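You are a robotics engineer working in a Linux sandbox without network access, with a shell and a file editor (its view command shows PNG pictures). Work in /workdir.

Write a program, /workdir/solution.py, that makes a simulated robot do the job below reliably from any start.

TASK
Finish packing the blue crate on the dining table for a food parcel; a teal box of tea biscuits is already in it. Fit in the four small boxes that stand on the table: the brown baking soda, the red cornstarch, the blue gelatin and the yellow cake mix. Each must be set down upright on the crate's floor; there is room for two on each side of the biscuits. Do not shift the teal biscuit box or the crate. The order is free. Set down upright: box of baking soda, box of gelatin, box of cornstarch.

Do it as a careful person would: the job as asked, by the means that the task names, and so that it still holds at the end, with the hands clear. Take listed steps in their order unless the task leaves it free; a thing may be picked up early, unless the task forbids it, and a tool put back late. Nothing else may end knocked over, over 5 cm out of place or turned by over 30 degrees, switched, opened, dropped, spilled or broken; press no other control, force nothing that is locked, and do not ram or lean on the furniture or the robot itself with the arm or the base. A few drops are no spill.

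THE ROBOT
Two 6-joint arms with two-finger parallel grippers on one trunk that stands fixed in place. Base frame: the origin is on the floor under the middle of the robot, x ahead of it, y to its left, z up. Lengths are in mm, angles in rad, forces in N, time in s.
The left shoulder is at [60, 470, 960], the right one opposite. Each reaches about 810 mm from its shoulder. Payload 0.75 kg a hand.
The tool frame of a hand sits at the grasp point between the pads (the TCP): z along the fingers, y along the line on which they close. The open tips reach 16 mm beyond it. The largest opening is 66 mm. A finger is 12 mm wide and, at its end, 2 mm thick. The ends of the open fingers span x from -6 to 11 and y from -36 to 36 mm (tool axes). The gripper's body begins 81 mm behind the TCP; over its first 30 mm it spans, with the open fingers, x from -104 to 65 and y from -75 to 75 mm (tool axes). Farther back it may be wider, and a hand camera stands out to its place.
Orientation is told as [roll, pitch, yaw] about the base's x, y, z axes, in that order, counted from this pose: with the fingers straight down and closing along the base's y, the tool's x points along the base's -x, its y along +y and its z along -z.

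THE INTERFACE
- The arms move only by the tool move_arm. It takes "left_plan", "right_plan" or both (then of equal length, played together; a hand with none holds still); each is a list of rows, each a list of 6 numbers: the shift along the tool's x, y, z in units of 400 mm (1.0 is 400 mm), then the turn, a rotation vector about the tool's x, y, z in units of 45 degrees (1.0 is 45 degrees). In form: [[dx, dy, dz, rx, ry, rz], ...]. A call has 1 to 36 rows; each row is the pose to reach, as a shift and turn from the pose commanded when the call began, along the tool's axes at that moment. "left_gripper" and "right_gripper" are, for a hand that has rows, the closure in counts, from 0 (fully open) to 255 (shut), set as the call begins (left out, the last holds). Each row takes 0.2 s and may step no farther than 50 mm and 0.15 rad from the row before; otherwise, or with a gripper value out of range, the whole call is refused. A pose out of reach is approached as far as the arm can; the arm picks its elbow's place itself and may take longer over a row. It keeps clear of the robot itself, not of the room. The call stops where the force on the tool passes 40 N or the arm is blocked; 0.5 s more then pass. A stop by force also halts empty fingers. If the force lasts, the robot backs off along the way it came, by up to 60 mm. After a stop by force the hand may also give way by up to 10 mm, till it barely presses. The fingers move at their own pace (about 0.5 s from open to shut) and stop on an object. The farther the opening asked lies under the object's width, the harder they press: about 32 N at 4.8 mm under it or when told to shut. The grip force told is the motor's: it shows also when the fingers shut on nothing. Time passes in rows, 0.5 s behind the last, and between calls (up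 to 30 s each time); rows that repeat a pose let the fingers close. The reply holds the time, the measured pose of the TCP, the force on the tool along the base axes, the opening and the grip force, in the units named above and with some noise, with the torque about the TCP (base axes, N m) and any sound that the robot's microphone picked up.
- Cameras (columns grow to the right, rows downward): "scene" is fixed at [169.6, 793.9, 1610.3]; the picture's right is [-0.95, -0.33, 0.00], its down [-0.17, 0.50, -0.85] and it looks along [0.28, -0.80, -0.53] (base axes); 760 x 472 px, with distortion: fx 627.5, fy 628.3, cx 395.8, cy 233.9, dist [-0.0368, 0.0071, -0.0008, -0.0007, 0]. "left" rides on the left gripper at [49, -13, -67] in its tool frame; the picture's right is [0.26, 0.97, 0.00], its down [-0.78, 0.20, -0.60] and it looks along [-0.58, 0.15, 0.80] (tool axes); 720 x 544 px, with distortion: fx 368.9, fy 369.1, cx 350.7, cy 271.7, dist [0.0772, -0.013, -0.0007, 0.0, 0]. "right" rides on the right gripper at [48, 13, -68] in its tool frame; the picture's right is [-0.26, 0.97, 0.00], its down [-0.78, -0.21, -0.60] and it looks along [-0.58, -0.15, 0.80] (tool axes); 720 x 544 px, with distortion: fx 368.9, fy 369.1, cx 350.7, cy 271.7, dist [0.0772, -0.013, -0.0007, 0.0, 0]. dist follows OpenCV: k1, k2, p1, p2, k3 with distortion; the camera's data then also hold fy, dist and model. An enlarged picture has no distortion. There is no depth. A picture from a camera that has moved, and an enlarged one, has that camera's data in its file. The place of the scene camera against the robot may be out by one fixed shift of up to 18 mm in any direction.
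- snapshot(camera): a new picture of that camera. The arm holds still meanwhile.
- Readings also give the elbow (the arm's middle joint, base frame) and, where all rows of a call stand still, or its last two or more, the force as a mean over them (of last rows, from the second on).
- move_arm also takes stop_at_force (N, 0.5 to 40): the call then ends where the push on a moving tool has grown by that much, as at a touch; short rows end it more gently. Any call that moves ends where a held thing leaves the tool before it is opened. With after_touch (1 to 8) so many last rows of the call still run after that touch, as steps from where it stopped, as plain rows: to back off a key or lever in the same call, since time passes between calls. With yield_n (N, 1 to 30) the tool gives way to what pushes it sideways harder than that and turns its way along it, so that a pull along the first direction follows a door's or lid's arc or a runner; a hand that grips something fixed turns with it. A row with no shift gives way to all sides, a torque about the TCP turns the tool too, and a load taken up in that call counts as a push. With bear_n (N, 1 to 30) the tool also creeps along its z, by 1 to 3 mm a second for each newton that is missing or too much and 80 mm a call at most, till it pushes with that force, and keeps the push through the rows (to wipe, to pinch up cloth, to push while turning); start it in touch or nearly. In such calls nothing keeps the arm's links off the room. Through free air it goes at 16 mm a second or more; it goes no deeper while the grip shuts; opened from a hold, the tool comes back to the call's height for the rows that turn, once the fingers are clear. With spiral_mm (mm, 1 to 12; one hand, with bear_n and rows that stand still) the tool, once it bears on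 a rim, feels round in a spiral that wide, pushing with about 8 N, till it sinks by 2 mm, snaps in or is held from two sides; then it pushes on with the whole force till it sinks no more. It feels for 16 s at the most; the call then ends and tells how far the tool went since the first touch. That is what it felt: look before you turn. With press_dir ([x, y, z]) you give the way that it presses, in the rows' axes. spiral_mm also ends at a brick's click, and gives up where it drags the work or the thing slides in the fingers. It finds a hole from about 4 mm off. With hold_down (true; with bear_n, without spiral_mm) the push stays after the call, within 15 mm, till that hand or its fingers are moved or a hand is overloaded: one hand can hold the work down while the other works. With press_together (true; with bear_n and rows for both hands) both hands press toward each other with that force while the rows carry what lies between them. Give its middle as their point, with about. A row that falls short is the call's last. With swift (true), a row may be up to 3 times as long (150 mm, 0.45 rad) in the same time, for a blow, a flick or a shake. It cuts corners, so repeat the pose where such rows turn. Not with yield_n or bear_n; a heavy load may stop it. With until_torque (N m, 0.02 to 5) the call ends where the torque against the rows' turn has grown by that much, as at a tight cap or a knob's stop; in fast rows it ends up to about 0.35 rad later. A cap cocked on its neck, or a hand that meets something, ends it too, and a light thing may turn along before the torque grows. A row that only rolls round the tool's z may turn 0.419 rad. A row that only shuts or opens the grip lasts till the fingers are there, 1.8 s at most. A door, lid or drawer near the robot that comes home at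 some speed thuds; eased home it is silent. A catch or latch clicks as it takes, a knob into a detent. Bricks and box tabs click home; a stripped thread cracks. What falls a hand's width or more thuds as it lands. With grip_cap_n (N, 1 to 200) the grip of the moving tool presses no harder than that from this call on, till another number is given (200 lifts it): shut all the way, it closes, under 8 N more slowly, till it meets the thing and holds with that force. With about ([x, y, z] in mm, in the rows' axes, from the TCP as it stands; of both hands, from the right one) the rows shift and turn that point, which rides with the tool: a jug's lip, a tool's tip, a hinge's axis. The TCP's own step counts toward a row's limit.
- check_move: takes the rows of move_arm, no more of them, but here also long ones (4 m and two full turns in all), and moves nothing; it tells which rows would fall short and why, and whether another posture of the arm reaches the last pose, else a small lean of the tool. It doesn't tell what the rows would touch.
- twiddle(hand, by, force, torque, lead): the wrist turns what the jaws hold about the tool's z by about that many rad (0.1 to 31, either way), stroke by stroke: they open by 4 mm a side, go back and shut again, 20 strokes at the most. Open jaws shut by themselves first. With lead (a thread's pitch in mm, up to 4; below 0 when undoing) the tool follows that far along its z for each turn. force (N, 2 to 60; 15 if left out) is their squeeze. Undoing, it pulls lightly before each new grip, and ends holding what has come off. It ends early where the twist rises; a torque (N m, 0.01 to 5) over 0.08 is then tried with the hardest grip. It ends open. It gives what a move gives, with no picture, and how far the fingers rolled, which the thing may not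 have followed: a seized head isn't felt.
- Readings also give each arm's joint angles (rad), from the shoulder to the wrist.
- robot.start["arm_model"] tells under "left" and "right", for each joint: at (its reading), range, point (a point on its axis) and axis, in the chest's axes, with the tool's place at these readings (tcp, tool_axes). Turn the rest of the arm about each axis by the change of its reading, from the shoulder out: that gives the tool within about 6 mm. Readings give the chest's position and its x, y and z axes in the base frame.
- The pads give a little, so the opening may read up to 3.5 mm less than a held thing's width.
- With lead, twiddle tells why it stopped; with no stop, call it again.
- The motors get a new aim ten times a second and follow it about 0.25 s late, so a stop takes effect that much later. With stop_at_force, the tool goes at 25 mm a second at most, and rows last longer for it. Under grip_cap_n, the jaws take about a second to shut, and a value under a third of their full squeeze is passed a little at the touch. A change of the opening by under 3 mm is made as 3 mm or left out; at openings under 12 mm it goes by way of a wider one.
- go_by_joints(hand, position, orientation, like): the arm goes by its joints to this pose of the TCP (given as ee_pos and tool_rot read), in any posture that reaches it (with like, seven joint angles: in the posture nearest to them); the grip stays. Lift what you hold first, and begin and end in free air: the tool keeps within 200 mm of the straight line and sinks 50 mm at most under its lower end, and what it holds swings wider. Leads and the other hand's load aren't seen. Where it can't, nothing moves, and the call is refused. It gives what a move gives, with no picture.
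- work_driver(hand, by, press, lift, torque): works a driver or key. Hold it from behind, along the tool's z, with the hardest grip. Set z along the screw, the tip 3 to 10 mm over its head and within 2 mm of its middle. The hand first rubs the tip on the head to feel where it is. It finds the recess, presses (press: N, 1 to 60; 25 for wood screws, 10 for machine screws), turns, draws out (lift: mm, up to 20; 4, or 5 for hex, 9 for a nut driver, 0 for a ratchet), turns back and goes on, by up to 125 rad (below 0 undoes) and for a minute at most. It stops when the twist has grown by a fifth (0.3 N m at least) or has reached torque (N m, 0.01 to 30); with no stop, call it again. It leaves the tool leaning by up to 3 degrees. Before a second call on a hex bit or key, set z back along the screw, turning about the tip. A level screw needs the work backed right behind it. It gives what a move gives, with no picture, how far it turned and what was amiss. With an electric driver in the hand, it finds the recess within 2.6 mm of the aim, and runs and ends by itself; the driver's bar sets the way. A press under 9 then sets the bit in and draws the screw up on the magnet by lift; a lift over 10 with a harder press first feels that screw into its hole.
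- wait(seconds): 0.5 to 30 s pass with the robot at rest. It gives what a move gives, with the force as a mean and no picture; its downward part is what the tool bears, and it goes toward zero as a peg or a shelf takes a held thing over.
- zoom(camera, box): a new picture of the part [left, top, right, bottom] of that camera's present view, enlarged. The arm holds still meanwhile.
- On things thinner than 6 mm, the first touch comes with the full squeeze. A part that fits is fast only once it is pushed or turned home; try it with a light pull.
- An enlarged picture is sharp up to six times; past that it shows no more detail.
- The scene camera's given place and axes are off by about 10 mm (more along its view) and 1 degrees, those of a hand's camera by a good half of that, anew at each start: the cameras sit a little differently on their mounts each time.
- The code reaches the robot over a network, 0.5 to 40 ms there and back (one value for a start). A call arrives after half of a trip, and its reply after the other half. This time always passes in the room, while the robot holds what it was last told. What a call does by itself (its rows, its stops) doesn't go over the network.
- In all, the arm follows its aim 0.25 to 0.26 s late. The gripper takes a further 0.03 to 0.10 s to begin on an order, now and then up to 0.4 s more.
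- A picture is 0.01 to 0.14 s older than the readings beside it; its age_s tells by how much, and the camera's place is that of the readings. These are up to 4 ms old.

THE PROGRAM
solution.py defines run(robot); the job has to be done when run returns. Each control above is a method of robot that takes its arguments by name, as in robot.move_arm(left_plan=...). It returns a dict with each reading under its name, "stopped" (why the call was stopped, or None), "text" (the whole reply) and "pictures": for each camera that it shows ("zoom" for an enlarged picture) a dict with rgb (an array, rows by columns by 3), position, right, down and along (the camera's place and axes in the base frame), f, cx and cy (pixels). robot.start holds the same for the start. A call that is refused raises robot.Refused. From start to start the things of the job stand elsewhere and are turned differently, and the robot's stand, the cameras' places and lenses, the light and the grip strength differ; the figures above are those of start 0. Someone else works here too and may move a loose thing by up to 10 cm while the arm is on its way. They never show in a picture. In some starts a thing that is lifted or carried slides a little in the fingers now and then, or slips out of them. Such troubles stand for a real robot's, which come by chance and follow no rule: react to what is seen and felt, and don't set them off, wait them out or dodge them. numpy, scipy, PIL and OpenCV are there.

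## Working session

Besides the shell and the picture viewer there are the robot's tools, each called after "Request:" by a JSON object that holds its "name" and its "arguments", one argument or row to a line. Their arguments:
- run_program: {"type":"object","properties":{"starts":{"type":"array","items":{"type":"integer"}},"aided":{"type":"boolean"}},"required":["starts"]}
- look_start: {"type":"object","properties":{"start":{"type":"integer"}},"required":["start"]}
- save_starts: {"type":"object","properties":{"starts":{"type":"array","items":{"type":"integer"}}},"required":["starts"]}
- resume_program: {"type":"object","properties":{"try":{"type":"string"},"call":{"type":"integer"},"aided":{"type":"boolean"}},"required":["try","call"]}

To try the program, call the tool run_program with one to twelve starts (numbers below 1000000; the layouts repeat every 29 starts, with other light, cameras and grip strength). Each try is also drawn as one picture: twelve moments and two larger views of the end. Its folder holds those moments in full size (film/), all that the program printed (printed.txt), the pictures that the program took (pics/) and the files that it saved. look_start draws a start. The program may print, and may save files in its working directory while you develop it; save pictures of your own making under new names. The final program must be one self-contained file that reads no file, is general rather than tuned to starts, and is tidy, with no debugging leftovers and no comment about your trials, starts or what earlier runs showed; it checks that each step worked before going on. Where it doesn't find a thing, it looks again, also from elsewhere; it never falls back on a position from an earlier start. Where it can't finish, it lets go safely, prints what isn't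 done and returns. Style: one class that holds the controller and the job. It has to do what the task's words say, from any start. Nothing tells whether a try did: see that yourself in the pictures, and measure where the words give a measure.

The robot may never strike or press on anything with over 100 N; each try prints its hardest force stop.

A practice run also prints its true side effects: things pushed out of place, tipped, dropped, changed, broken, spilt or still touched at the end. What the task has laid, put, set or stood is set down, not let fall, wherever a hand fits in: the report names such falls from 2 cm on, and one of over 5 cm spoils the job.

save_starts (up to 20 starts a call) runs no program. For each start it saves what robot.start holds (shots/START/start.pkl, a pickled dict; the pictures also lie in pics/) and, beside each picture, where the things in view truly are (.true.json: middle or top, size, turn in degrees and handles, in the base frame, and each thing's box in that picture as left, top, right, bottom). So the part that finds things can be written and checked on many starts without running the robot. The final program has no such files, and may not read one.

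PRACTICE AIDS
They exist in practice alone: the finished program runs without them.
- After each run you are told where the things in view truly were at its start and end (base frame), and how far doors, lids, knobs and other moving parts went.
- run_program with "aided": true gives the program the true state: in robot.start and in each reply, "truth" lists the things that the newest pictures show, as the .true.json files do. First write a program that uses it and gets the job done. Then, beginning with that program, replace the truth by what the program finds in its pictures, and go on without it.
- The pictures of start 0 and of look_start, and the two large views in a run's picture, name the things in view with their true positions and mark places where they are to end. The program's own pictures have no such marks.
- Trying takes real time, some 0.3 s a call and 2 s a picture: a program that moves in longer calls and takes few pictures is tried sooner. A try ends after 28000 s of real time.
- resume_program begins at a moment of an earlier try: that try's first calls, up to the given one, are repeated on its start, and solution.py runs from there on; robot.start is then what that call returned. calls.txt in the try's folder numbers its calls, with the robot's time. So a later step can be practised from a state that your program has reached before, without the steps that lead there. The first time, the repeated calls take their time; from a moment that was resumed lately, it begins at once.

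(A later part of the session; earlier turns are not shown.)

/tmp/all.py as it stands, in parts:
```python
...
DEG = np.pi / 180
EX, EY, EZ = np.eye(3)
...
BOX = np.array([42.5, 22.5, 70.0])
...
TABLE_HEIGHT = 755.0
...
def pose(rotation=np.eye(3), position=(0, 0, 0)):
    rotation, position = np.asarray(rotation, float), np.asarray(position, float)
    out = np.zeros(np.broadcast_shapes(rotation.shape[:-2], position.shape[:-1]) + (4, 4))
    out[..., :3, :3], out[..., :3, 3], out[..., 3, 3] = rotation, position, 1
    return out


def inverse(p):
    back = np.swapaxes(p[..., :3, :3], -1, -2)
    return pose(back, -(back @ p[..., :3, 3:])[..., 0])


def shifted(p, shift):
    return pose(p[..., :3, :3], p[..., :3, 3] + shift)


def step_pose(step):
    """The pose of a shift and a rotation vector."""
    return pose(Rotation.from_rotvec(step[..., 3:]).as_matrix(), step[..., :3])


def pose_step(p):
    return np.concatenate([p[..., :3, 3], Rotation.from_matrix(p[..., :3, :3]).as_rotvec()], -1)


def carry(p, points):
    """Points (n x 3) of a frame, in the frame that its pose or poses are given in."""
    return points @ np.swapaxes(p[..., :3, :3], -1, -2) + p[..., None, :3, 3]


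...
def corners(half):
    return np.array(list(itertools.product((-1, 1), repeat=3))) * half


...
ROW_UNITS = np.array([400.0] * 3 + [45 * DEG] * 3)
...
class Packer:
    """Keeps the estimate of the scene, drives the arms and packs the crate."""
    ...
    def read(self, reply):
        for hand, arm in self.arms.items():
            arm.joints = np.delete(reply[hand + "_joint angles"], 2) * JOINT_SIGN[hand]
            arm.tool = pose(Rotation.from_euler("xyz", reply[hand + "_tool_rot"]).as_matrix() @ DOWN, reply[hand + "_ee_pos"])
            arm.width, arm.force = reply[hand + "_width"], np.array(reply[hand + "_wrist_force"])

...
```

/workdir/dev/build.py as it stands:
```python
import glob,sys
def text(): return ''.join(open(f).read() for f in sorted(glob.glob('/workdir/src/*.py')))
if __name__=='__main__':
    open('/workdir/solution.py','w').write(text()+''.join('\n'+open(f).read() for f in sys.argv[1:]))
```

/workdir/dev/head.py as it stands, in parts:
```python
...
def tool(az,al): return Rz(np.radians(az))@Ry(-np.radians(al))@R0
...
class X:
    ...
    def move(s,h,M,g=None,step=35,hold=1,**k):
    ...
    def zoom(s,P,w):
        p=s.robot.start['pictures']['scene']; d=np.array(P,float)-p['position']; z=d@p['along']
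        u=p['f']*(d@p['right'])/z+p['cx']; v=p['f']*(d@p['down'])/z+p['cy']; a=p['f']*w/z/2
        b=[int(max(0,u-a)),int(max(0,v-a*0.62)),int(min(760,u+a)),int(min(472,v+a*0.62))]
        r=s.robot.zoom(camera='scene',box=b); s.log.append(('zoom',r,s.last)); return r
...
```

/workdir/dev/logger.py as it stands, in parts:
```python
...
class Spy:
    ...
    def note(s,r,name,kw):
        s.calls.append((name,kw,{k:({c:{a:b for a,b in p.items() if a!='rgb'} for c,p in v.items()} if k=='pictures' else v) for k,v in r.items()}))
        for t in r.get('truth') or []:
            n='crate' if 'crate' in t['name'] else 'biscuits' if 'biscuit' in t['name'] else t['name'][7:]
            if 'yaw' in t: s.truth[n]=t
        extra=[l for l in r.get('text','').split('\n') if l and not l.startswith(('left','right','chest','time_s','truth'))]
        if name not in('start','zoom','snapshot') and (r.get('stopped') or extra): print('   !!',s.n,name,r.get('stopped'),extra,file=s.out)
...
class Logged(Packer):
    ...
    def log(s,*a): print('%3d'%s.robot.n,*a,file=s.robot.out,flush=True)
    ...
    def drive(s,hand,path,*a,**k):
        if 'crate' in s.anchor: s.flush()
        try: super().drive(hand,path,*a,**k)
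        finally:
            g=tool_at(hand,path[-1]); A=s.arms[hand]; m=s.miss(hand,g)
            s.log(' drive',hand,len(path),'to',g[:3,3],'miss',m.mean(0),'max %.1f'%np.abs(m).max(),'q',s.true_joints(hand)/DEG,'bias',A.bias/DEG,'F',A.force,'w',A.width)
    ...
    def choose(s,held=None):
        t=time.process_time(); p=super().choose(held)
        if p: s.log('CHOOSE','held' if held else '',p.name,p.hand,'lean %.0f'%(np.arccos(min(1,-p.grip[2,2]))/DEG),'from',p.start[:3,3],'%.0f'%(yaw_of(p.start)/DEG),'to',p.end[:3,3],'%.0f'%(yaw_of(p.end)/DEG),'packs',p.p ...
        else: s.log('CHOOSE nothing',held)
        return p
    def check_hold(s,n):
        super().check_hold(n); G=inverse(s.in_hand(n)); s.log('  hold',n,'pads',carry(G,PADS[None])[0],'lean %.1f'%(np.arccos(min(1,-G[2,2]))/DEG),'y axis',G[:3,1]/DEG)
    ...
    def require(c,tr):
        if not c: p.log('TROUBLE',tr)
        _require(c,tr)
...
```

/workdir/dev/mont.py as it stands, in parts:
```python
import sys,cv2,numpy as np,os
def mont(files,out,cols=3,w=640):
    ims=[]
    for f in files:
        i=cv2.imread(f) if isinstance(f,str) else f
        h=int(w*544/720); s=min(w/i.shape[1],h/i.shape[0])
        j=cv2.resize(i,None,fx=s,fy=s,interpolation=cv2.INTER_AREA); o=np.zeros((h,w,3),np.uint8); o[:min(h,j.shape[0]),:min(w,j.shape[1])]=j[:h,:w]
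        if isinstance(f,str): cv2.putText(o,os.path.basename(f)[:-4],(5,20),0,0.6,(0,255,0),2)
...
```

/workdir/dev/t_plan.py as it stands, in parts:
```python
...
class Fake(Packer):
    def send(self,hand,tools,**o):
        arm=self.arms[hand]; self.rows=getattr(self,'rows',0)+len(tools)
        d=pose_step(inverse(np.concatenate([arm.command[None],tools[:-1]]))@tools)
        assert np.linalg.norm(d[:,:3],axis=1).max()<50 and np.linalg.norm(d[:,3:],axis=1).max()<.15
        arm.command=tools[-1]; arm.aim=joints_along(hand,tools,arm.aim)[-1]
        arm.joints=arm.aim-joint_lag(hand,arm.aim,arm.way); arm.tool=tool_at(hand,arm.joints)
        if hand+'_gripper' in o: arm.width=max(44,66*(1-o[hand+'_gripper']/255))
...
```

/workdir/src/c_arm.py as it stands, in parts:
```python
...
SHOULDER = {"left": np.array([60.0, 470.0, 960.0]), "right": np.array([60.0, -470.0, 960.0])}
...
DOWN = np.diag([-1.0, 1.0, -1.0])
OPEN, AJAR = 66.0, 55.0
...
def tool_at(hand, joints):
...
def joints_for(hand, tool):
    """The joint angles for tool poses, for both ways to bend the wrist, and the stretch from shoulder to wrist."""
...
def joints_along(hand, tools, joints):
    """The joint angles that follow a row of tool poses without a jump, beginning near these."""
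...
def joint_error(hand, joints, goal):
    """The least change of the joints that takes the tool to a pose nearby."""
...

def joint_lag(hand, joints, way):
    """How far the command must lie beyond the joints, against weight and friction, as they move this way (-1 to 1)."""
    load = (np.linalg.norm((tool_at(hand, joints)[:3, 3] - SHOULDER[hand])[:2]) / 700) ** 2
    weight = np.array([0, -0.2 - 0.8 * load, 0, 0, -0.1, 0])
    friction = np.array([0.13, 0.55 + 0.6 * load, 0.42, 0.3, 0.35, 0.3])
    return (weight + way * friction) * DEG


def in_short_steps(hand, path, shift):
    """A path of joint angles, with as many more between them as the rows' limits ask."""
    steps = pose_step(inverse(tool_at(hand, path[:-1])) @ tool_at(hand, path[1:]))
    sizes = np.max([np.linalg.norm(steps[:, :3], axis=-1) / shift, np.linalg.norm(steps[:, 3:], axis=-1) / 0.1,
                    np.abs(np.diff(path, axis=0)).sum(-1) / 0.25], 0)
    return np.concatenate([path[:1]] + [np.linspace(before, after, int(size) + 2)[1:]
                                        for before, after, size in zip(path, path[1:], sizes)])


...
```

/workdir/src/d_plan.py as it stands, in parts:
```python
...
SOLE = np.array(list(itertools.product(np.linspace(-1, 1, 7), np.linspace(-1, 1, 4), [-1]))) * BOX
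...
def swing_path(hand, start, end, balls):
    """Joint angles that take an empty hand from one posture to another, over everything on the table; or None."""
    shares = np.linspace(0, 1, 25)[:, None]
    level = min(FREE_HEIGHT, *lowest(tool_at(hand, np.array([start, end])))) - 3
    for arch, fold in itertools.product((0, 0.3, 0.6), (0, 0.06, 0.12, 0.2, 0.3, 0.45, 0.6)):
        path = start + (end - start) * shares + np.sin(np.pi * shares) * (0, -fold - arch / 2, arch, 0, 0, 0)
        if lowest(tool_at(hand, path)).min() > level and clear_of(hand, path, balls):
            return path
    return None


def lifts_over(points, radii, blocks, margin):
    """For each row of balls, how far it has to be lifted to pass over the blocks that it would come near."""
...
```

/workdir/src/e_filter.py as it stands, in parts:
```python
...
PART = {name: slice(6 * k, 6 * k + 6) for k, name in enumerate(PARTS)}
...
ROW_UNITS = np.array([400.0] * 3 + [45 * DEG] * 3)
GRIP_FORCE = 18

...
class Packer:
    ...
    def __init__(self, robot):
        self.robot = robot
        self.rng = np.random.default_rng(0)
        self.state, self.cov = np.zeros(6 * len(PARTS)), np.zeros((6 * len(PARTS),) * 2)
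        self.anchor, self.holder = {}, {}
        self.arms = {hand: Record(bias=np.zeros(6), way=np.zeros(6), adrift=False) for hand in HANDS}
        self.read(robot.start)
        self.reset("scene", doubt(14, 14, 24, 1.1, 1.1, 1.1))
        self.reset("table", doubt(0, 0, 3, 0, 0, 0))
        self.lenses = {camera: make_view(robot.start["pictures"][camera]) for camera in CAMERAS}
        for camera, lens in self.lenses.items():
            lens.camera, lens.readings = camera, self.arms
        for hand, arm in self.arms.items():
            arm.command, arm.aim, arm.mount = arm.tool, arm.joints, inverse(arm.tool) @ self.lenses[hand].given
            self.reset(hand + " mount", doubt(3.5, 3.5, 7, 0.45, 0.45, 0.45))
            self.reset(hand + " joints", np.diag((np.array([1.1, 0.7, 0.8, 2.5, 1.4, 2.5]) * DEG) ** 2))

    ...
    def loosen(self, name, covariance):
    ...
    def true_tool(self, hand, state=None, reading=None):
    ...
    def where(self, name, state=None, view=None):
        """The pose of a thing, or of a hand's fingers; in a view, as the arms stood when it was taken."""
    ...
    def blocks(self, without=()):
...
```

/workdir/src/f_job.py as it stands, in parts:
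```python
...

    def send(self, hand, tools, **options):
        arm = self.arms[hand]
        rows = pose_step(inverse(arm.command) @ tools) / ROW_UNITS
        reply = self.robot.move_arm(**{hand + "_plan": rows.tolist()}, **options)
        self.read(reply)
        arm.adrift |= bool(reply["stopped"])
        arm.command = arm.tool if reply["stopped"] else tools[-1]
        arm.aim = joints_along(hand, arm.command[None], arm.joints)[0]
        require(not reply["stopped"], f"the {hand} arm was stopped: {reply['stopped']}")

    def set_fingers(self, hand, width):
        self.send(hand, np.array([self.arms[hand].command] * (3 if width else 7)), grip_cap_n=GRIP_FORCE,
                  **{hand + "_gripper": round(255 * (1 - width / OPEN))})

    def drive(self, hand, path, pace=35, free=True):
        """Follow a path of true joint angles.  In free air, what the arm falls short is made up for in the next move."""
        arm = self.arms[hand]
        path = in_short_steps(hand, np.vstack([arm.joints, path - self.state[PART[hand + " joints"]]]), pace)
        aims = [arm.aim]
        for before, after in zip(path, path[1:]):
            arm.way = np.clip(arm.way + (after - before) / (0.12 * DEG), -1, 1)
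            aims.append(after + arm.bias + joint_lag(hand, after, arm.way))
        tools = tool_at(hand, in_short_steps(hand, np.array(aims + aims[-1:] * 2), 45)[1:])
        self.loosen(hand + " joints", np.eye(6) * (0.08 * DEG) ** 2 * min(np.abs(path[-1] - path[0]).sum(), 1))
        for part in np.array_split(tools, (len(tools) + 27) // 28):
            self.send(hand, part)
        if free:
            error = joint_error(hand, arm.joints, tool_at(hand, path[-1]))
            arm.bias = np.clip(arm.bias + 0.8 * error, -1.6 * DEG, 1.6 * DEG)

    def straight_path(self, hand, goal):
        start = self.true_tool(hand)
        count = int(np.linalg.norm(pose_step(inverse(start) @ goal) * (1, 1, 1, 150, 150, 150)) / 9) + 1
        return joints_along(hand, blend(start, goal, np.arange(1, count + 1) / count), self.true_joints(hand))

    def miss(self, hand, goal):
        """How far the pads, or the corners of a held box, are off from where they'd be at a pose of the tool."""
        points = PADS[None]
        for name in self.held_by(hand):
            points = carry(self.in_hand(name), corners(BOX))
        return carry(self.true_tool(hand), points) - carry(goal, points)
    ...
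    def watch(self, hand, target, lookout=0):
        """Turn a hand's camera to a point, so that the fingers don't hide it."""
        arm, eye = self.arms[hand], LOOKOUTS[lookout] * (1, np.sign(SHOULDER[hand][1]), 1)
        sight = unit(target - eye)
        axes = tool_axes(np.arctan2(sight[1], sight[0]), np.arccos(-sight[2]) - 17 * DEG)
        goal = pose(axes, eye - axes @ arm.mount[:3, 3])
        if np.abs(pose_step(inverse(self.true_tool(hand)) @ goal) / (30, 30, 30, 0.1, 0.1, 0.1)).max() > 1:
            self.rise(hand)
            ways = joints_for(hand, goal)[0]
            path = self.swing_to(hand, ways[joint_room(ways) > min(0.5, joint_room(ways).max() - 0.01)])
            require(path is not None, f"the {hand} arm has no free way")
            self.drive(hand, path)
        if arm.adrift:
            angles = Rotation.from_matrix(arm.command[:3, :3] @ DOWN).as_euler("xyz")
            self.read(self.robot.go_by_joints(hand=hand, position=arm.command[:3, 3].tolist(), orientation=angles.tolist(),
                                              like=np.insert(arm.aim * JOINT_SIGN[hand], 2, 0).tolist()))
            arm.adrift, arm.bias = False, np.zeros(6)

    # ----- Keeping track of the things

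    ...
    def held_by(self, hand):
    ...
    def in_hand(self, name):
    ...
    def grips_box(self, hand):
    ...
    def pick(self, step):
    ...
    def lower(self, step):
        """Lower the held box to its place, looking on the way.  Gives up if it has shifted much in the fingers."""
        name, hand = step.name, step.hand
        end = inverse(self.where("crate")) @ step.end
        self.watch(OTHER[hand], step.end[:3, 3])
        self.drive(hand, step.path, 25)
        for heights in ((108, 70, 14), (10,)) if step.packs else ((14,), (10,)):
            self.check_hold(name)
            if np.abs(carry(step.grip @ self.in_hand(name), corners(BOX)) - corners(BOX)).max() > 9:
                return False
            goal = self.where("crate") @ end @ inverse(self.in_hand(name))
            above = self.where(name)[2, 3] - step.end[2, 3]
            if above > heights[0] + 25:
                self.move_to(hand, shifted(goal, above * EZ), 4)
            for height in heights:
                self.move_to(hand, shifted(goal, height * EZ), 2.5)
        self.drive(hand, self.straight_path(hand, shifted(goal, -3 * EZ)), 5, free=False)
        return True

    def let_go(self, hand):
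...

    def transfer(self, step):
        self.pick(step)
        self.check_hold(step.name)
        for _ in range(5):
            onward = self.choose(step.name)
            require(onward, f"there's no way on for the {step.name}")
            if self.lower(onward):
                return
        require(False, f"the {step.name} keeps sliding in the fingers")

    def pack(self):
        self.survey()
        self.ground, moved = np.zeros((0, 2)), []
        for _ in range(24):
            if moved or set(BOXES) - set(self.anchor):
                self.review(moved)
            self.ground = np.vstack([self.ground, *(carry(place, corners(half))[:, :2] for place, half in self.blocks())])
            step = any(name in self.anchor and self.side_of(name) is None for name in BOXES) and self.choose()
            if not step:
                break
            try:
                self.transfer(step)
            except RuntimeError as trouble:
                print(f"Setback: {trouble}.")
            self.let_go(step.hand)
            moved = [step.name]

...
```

```bash
cd /workdir/dev; cat > t5.py <<'E'
from lib import *
L=pickle.load(open('../runs/006_start8/log.pkl','rb'))
for h,tag,q,qr,T,F,t in L[48:]:
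    print(tag,qr/DEG,'st %.0f'%joints_for(h,T)[1],np.array(F),'%.0f'%np.linalg.norm(F))
c=pickle.load(open('../runs/007_start3/calls.pkl','rb'))
rows=np.array(c[34][1]['right_plan'])*ROW_UNITS
r=c[33][2]; T=pose(Rotation.from_euler("xyz", r["right_tool_rot"]).as_matrix() @ DOWN, r["right_ee_pos"])
q=np.delete(r['right_joint angles'],2); Q=joints_along('right',T@step_pose(rows),q)
print(np.c_[Q/DEG,(T@step_pose(rows))[:,:3,3]][:14])
E
python t5.py; cd ../runs/007_start3; ls -l --time-style=full-iso pics | awk '{print $7,$9}' | grep png | head -30
```

```text
step5 [21.8  5.8 86.  -8.7 56.3 15.6] st 481 [-3.1 -1.7 -6. ] 7
step5 [21.8  5.8 86.  -8.7 56.4 15.6] st 481 [-3.  -0.7 -5.7] 6
step5 [21.8  5.8 86.  -8.9 56.3 14.6] st 481 [5.6 3.7 2.6] 7
rand [ -2.  -20.7 109.   11.5  75.1 -34.2] st 398 [11.7  0.4  3.7] 12
rand [ 18.   25.8  58.2  28.1  60.  -41.1] st 556 [-18.7  -6.3  -6.5] 21
rand [ 30.2   3.4 110.8 -78.6  33.3  94. ] st 391 [12.9  7.5 -0.8] 15
rand [ 33.3  38.   58.5 -66.5  24.2  70.7] st 555 [-16.5 -11.5  -0.9] 20
rand [48.4  6.8 87.4 -8.1 58.7 15.7] st 477 [11.2 11.9  1.8] 16
rand [17.9 16.8 71.9  3.4 67.3 -8.8] st 523 [-17.3  -5.3  -8.4] 20
rand [  1.4  24.3  52.3  13.2  91.9 -47.7] st 567 [-21.8   0.7 -11. ] 24
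rand [ 16.7  24.8  67.8 -15.8  57.2  29.8] st 534 [4.5 0.7 5.7] 7
rand [45.   5.9 88.3 -8.9 74.2 34.2] st 474 [12.1 10.8  1.9] 16
rand [ 51.5  21.3  85.6 -76.5  20.9  83. ] st 483 [ -9.5 -11.6  -0.6] 15
rand [37.8 25.2 63.3  1.8 54.  -3.3] st 544 [-16.7 -13.5  -7. ] 23
rand [ -3.3  27.1  62.9  41.9  53.7 -56.3] st 545 [-12.2  -0.1  -1.5] 12
rand [ -0.8  36.5  37.8  13.7  75.4 -23.8] st 590 [-28.8   0.5 -12.2] 31
rand [ 67.4   9.4 112.4 -92.4  43.4 113. ] st 385 [ 5.  14.9 -3. ] 16
pos [ 9.5 12.6 80.3 -5.4 57.5 11. ] st 499 [-8.  -0.9 -0.7] 8
neg [ 11.4  12.8 116.8  25.8 -25.7 -20.4] st 367 [12.5  2.4 -1.8] 13
neg far [ 43.7  42.9  63.8  94.2 -42.  -81.7] st 543 [-15.3 -15.4   0.7] 22
stretch [ 47.2  53.   44.9 103.3 -46.7 -93.5] st 580 [-17.8 -21.2  -0.2] 28
stretch [  48.5   59.    33.1  108.   -49.6 -100.5] st 595 [-18.1 -23.    0.3] 29
stretch [  49.2   64.7   22.   112.   -52.1 -106.9] st 603 [-12.9 -18.5   0.3] 23
stretch [  49.6   68.4   14.7  114.3  -53.9 -110.8] st 606 [-4.3 -7.   3.5] 9
stretch [  50.    68.9   13.6  114.5  -54.5 -111.2] st 606 [-1.5 -3.2  3.1] 5
neg far [ 44.   45.4  63.1  94.3 -42.6 -82. ] st 545 [17.3 18.8 -3.7] 26
flip [ 43.8  45.   63.8 -85.8  41.5  98.4] st 543 [11.2  9.9 -5.5] 16
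flip2 [  32.7   22.4  102.8 -114.3   35.1  128.2] st 423 [11.7  9.6 -6. ] 16
stay [ 25.9  16.3 105.7  73.9 -25.1 -63. ] st 411 [10.6  5.5 -5.9] 13
stay [  25.7   16.1  105.8 -105.7   24.8  116.7] st 411 [ 9.9  3.4 -4.1] 11
[[  38.6   53.4   60.2   76.1   41.   -91.3  510.3   51.5  881.5]
 [  38.6   51.4   59.8   74.6   41.7  -89.5  510.1   52.6  904.6]
 [  38.6   49.4   59.5   73.1   42.4  -87.7  509.4   53.2  927.6]
 [  38.6   47.9   58.5   70.6   43.2  -84.2  509.    53.3  947.5]
 [  38.6   46.5   57.2   68.    44.2  -80.6  508.6   53.3  967.5]
 [  38.6   45.4   55.4   65.4   45.4  -76.9  508.2   53.4  987.4]
 [  38.6   44.5   53.3   62.8   46.9  -73.1  507.8   53.5 1007.4]
 [  38.9   43.2   56.4   63.4   43.7  -72.9  509.7   50.7 1002.4]
 [  39.    42.    58.6   63.7   41.3  -72.6  511.8   47.8 1002.5]
 [  39.2   40.9   60.6   63.7   38.9  -72.2  514.    44.7 1002.2]
 [  39.3   39.9   62.4   63.6   36.5  -71.6  516.3   41.6 1001.7]
 [  39.5   39.    64.    63.1   34.2  -70.8  518.6   38.1 1000.8]
 [  39.7   38.2   65.6   62.7   31.9  -69.9  520.9   35.  1000.4]
 [  40.    37.4   67.    62.3   29.6  -68.8  523.1   31.9 1000.2]]
00:00:00.000000000 000_left.png
00:00:00.000000000 000_right.png
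00:00:00.000000000 000_scene.png
00:00:00.000000000 003_left.png
00:00:00.000000000 006_left.png
00:00:00.000000000 009_left.png
00:00:00.000000000 012_right.png
00:00:00.000000000 015_right.png
00:00:00.000000000 018_right.png
00:00:00.000000000 019_scene.png
00:00:00.000000000 024_zoom.png
00:00:00.000000000 025_zoom.png
00:00:00.000000000 026_right.png
00:00:00.000000000 034_zoom.png
00:00:00.000000000 035_right.png
00:00:00.000000000 040_zoom.png
00:00:00.000000000 041_zoom.png
00:00:00.000000000 042_right.png
00:00:00.000000000 055_scene.png
00:00:00.000000000 056_left.png
00:00:00.000000000 057_right.png
00:00:00.000000000 061_zoom.png
00:00:00.000000000 062_zoom.png
00:00:00.000000000 063_right.png
00:00:00.000000000 069_zoom.png
00:00:00.000000000 070_right.png
00:00:00.000000000 075_zoom.png
00:00:00.000000000 076_zoom.png
00:00:00.000000000 077_right.png
00:00:00.000000000 083_zoom.png
```

```bash
cd /workdir; cat > dev/exp_stop.py <<'E'
import time
np.set_printoptions(precision=1,suppress=True,linewidth=220)
def run(robot):
    p=Packer(robot); h='right'; A=p.arms[h]; out=open('out.txt','w')
    p.watch('left',np.array([530,-100,800])); p.watch(h,np.array([530,-100,800]))
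    def go(q,step,tag):
        n=int(np.abs(q-A.aim).max()/(step*DEG))+1; f0=A.force.copy(); t=time.time()
        T=tool_at(h,np.linspace(A.aim,q,n+1)[1:]); msg=''
        try: p.send(h,np.concatenate([T,T[-1:],T[-1:]]))
        except RuntimeError as e: msg=str(e)[26:60]
        print(tag,'rows',n,'st %.0f'%joints_for(h,A.tool)[1],f0,'>',A.force,'abs %.0f diff %.0f'%(np.linalg.norm(A.force),np.linalg.norm(A.force-f0)),msg,'%.1fs'%(time.time()-t),file=out,flush=True)
    for e in (57,42):
        q=np.array([39,40+(57-e)/2,e,64,45,-75])*DEG
        p.drive(h,np.linspace(A.joints,q,12)); d=np.array([0,-.5,1,0,0,0])*DEG
        for step in (.5,2,4):
            for pause in (0,8):
                go(q+5*d,1,'flex')
                if pause: p.read(robot.wait(seconds=pause))
                go(q-7*d,step,'ext step %.1f pause %d'%(step,pause))
                if pause: p.read(robot.wait(seconds=pause))
                go(q+3*d,step,'back step %.1f'%step)
    for k in range(2):
        t=time.time(); robot.snapshot(camera='right'); t1=time.time(); robot.zoom(camera='scene',box=[100,100,400,286]); t2=time.time(); robot.wait(seconds=10); print('snap %.1f zoom %.1f wait %.1f'%(t1-t,t2-t1,time.time()-t2),file=out)
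    out.close()
E
python dev/build.py dev/exp_stop.py
```

```text
(no output)
```

Request:
{"name": "run_program", "arguments": {
  "starts": [3,4],
  "aided": true
}}

```text
start 3: the program ran to its end; ended at 236 s after 58 calls; force stops 0; side effects: none; picture: runs/008_start3/film.png
truly, at the start (base frame, mm): box of baking soda middle [556.0, -340.0, 825.0], turned -180.0 degrees; recycling crate middle [530.0, -100.0, 805.0], turned 0.0 degrees; box of gelatin middle [635.0, 216.0, 825.0], turned -76.0 degrees; box of cornstarch middle [460.0, -424.0, 825.0], turned -86.0 degrees; box of cake mix middle [503.0, 67.0, 825.0], turned 86.0 degrees; box of tea biscuits middle [530.0, -100.0, 794.0], turned 90.0 degrees
truly, at the end (base frame, mm): box of baking soda middle [556.0, -340.0, 825.0], turned -180.0 degrees; recycling crate middle [530.0, -100.0, 805.0], turned 0.0 degrees; box of gelatin middle [635.0, 216.0, 825.0], turned -76.0 degrees; box of cornstarch middle [460.0, -424.0, 825.0], turned -86.0 degrees; box of cake mix middle [503.0, 67.0, 825.0], turned 86.0 degrees; box of tea biscuits middle [530.0, -100.0, 794.0], turned 90.0 degrees

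start 4: the program ran to its end; ended at 237 s after 58 calls; force stops 0; side effects: none; picture: runs/008_start4/film.png
truly, at the start (base frame, mm): box of baking soda middle [720.0, -262.0, 825.0], turned 6.0 degrees; recycling crate middle [530.0, 0.0, 805.0], turned 0.0 degrees; box of gelatin middle [619.0, 215.0, 825.0], turned -82.0 degrees; box of cornstarch middle [424.0, -268.0, 825.0], turned 179.0 degrees; box of cake mix middle [476.0, 176.0, 825.0], turned 13.0 degrees; box of tea biscuits middle [530.0, 0.0, 794.0], turned 90.0 degrees
truly, at the end (base frame, mm): box of baking soda middle [720.0, -262.0, 825.0], turned 6.0 degrees; recycling crate middle [530.0, 0.0, 805.0], turned 0.0 degrees; box of gelatin middle [619.0, 215.0, 825.0], turned -82.0 degrees; box of cornstarch middle [424.0, -268.0, 825.0], turned 179.0 degrees; box of cake mix middle [476.0, 176.0, 825.0], turned 13.0 degrees; box of tea biscuits middle [530.0, 0.0, 794.0], turned 90.0 degrees; near table leaf middle [725.0, -170.0, 720.0], slid to 0.0 (shut 0.0, open 300.0)
truly, parts that move: near table leaf slides from 0 (shut) to 300 (open) mm: 0 at the start, 0 to 0 on the way, 0 at the end
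```

```bash
cd /workdir; cat runs/008_start3/out.txt; grep "stopped\|snap" runs/008_start4/out.txt
```

```text
flex rows 6 st 551 [-17.  -14.   -0.8] > [17.3 15.4 -2.4] abs 23 diff 45  3.1s
ext step 0.5 pause 0 rows 24 st 572 [17.3 15.4 -2.4] > [-10.4  -8.1   1.3] abs 13 diff 37  7.6s
back step 0.5 rows 21 st 553 [-10.4  -8.1   1.3] > [15.4 13.6 -2.9] abs 21 diff 34  6.5s
flex rows 3 st 550 [15.4 13.6 -2.9] > [18.7 15.1 -2.9] abs 24 diff 4  2.2s
ext step 0.5 pause 8 rows 24 st 574 [12.4  9.8 -3.3] > [-20.  -15.5  -3.1] abs 25 diff 41  7.2s
back step 0.5 rows 21 st 552 [-11.8  -8.6  -0.4] > [13.9 12.5 -3.3] abs 19 diff 33  6.8s
flex rows 3 st 548 [13.9 12.5 -3.3] > [18.2 14.6 -2.6] abs 23 diff 5  2.4s
ext step 2.0 pause 0 rows 6 st 572 [18.2 14.6 -2.6] > [-20.8 -16.1  -2.8] abs 26 diff 50  2.8s
back step 2.0 rows 6 st 555 [-20.8 -16.1  -2.8] > [19.7 16.9 -1.5] abs 26 diff 52  2.9s
flex rows 3 st 548 [19.7 16.9 -1.5] > [ 6.4  5.6 -5. ] abs 10 diff 18  2.2s
ext step 2.0 pause 8 rows 6 st 573 [ 6.4  6.  -3.8] > [-17.  -13.9  -1.3] abs 22 diff 31  3.1s
back step 2.0 rows 6 st 553 [-9.7 -7.7 -0.6] > [20.5 16.5 -1. ] abs 26 diff 39  3.2s
flex rows 3 st 549 [20.5 16.5 -1. ] > [20.1 15.8 -2.7] abs 26 diff 2  2.0s
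ext step 4.0 pause 0 rows 3 st 572 [20.1 15.8 -2.7] > [-21.3 -16.5  -3. ] abs 27 diff 53  2.0s
back step 4.0 rows 3 st 555 [-21.3 -16.5  -3. ] > [17.5 14.1 -2.9] abs 23 diff 49  2.6s
flex rows 3 st 549 [17.5 14.1 -2.9] > [21.1 16.  -1.4] abs 27 diff 4  2.1s
ext step 4.0 pause 8 rows 3 st 571 [12.5  8.9 -2.8] > [-18.6 -14.7  -2.2] abs 24 diff 39  2.6s
back step 4.0 rows 3 st 554 [-11.6  -8.1  -0.4] > [20.6 17.4 -1.3] abs 27 diff 41  2.6s
flex rows 6 st 579 [-13.7 -11.1  -1.2] > [23.9 18.5 -1.7] abs 30 diff 48  3.2s
ext step 0.5 pause 0 rows 25 st 594 [23.9 18.5 -1.7] > [-21.2 -16.1  -1.9] abs 27 diff 57  7.9s
back step 0.5 rows 21 st 582 [-21.2 -16.1  -1.9] > [19.7 16.  -2.1] abs 25 diff 52  5.9s
flex rows 2 st 579 [19.7 16.  -2.1] > [15.  12.6 -3.8] abs 20 diff 6  1.8s
ext step 0.5 pause 8 rows 25 st 594 [11.7  9.9 -3.1] > [-21.7 -17.   -2.4] abs 28 diff 43  7.9s
back step 0.5 rows 21 st 581 [-13.1 -10.5  -0.1] > [24.1 19.6  0.4] abs 31 diff 48  7.0s
flex rows 2 st 579 [24.1 19.6  0.4] > [22.  19.4 -1.7] abs 29 diff 3  1.7s
ext step 2.0 pause 0 rows 7 st 594 [22.  19.4 -1.7] > [-22.2 -16.1  -3. ] abs 28 diff 57  3.1s
back step 2.0 rows 6 st 582 [-22.2 -16.1  -3. ] > [24.7 19.4 -1.2] abs 31 diff 59  3.0s
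flex rows 2 st 579 [24.7 19.4 -1.2] > [23.4 18.6 -2.2] abs 30 diff 2  1.9s
ext step 2.0 pause 8 rows 7 st 593 [15.7 12.8 -2.5] > [-21.3 -17.1  -2.3] abs 27 diff 48  3.4s
back step 2.0 rows 6 st 582 [-12.3  -9.    1.3] > [24.3 20.5  0. ] abs 32 diff 47  3.0s
flex rows 2 st 578 [24.3 20.5  0. ] > [24.7 18.3 -0.2] abs 31 diff 2  1.7s
ext step 4.0 pause 0 rows 4 st 594 [24.7 18.3 -0.2] > [-21.1 -18.   -2.6] abs 28 diff 58  2.2s
back step 4.0 rows 3 st 581 [-21.1 -18.   -2.6] > [24.3 19.3 -1.9] abs 31 diff 59  2.0s
flex rows 2 st 578 [24.3 19.3 -1.9] > [22.5 18.9 -1. ] abs 29 diff 2  1.6s
ext step 4.0 pause 8 rows 4 st 594 [19.7 16.6 -0.9] > [-23.  -17.1  -3.7] abs 29 diff 54  2.7s
back step 4.0 rows 3 st 581 [-13.  -10.1  -0.8] > [25.8 19.5 -0.7] abs 32 diff 49  2.2s
snap 3.2 zoom 1.1 wait 13.1
snap 1.1 zoom 0.8 wait 12.4
snap 2.7 zoom 1.0 wait 12.8
snap 1.0 zoom 0.8 wait 12.7
```

```bash
cd /workdir; python - <<'E'
s=open('src/c_arm.py').read()
a=s.index("def joint_lag"); b=s.index("def in_short_steps")
s=s[:a]+'''def joint_lag(hand, joints, way, loaded):
    """How far the command must lie beyond the joints, against weight and friction, as they move this way (-1 to 1)."""
    tips = tool_at(hand, joints + np.vstack([np.zeros(6), 1e-4 * np.eye(6)]))[:, :3, 3]
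    strain = (np.linalg.norm((tips[0] - SHOULDER[hand])[:2]) / 700) ** 2
    weight = np.array([0, -0.4 - 0.8 * strain, 0, 0, -0.1, 0]) + loaded * (tips[1:, 2] - tips[0, 2]) / 1e-4 / 850
    friction = np.array([0.13, 0.55 + 0.6 * strain, 0.42, 0.3, 0.35, 0.3])
    return (weight + way * friction) * DEG


'''+s[b:]
open('src/c_arm.py','w').write(s)

s=open('src/d_plan.py').read()
s=s.replace("    shares = np.linspace(0, 1, 25)[:, None]\n","    shares = np.linspace(0, 1, 4 + int(np.abs((end - start) * (2, 2, 1.5, 1, 1, 1)).max() / 0.12))[:, None]\n")
open('src/d_plan.py','w').write(s)

s=open('src/f_job.py').read()
a=s.index("    def send("); b=s.index("    def straight_path")
s=s[:a]+'''    def send(self, hand, tools, **options):
        """Move through these poses.  Tells why the move was stopped, or None."""
        arm = self.arms[hand]
        rows = pose_step(inverse(arm.command) @ tools) / ROW_UNITS
        reply = self.robot.move_arm(**{hand + "_plan": rows.tolist()}, **options)
        self.read(reply)
        arm.command = arm.tool if reply["stopped"] else tools[-1]
        arm.aim = joints_along(hand, arm.command[None], arm.joints)[0]
        return reply["stopped"]

    def set_fingers(self, hand, width):
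        self.send(hand, np.array([self.arms[hand].command] * (2 if width else 6)), grip_cap_n=GRIP_FORCE,
                  **{hand + "_gripper": round(255 * (1 - width / OPEN))})

    def play(self, hand, path, pace):
        """Command a path of joint readings, ahead of it by what weight and friction take.  Tells why it stopped."""
        arm = self.arms[hand]
        path, aims = in_short_steps(hand, np.vstack([arm.joints, path]), pace), [arm.aim]
        for before, after in zip(path, path[1:]):
            arm.way = np.clip(arm.way + (after - before) / (0.12 * DEG), -1, 1)
            aims.append(after + arm.bias + joint_lag(hand, after, arm.way, bool(self.held_by(hand))))
        tools = tool_at(hand, in_short_steps(hand, np.array(aims + aims[-1:]), 45)[1:])
        self.loosen(hand + " joints", np.eye(6) * (0.08 * DEG) ** 2 * min(np.abs(path[-1] - path[0]).sum(), 1))
        stops = (self.send(hand, part) for part in np.array_split(tools, (len(tools) + 31) // 32))
        return next(filter(None, stops), None)

    def drive(self, hand, path, pace=40, free=True):
        """Follow a path of true joint angles.  In free air, what the arm falls short is made up for in the next move.

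        Far out, the joints' friction alone may read as the force limit.  So a move that is stopped goes on slowly,
        unless it was going down.
        """
        arm, path = self.arms[hand], path - self.state[PART[hand + " joints"]]
        for _ in range(4):
            near = np.abs(path - arm.joints).max(-1)
            first = min(np.argmin(near) + (near.min() < 0.6 * DEG), len(path) - 1)
            path, stopped = path[first:], self.play(hand, path[first:], pace)
            if not stopped:
                break
            ahead = path[min(np.argmin(np.abs(path - arm.joints).max(-1)) + 3, len(path) - 1)]
            if "force" not in stopped or tool_at(hand, ahead)[2, 3] < arm.tool[2, 3] - 10:
                break
            pace = min(pace, 16) / 2
        require(not stopped, f"the {hand} arm was {stopped}")
        if free:
            error = joint_error(hand, arm.joints, tool_at(hand, path[-1]))
            arm.bias = np.clip(arm.bias + 0.8 * error, -2 * DEG, 2 * DEG)

'''+s[b:]
a=s.index("        if arm.adrift:"); b=s.index("    # ----- Keeping track")
s=s[:a]+"\n"+s[b:]
s=s.replace("self.drive(hand, step.path, 25)","self.drive(hand, step.path, 18)")
a=s.index("    def transfer("); b=s.index("    def pack(")
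s=s[:a]+'''    def deliver(self, name):
        """Set the held box down in the crate or on the table; if all else fails, straight below the hand."""
        hand = self.holder[name]
        for _ in range(6):
            try:
                self.check_hold(name)
                step = self.choose(name)
                require(step, f"there's no way on for the {name}")
                return self.lower(step)
            except RuntimeError as trouble:
                print(f"Setback: {trouble}.")
            if not self.grips_box(hand):
                return None
        sole = carry(self.where(name), SOLE)
        drop = min(sole[:, 2].min() - TABLE_HEIGHT, 16 + 200 - lifts_over(sole[None] - 200 * EZ, 0, self.blocks([name]), 0)[0])
        return self.drive(hand, self.straight_path(hand, shifted(self.true_tool(hand), -drop * EZ)), 8, free=False)

'''+s[b:]
s=s.replace('''                self.transfer(step)
''','''                self.pick(step)
                self.deliver(step.name)
''')
s=s.replace('''            if np.abs(carry(step.grip @ self.in_hand(name), corners(BOX)) - corners(BOX)).max() > 9:
                return False
''','''            slide = np.abs(carry(step.grip @ self.in_hand(name), corners(BOX)) - corners(BOX)).max()
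            require(slide < 9, f"the {name} slid in the fingers")
''')
s=s.replace(''', 5, free=False)
        return True
''',''', 5, free=False)
''')
s=s.replace('''  Gives up if it has shifted much in the fingers."""''','''"""''')
open('src/f_job.py','w').write(s)
s=open('src/e_filter.py').read()
s=s.replace(", adrift=False","").replace("GRIP_FORCE = 18","GRIP_FORCE = 20")
open('src/e_filter.py','w').write(s)
s=open('dev/logger.py').read()
s=s.replace("('left','right','chest','time_s','truth')","('left','right','chest','time_s','truth','stop')")
open('dev/logger.py','w').write(s)
s=open('dev/t_plan.py').read()
s=s.replace("joint_lag(hand,arm.aim,arm.way)","joint_lag(hand,arm.aim,arm.way,bool(self.held_by(hand)))")
open('dev/t_plan.py','w').write(s)
E
cd dev; python t_plan.py 3 9; cd ..; python dev/build.py dev/logger.py
```

```text
All four boxes stand upright in the crate.
3 6s rows 849 cost 9.8 | co R45>SLOT(604,-145,0) st430/516 | ca R64>SLOT(604,-40,0) st554/558 | ba R0>SLOT(456,-145,0) st534/528 | ge L64>SLOT(456,-40,0) st535/550
All four boxes stand upright in the crate.
12 6s rows 1008 cost 11.7 | ba R64>SLOT(604,-40,0) st462/558 | ca L0>tab(434,92,-90) st544/546 | ca R45>SLOT(604,-145,0) st564/516 | co R0>SLOT(456,-145,0) st421/528 | ge L64>SLOT(456,-40,0) st497/550
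All four boxes stand upright in the crate.
21 8s rows 1106 cost 11.7 | ca L15>tab(482,92,15) st516/551 | ca R64>SLOT(604,-40,0) st567/558 | ge L64>SLOT(456,-40,0) st497/550 | co R45>SLOT(604,-145,0) st328/516 | ba R15>SLOT(456,-145,0) st540/486
```

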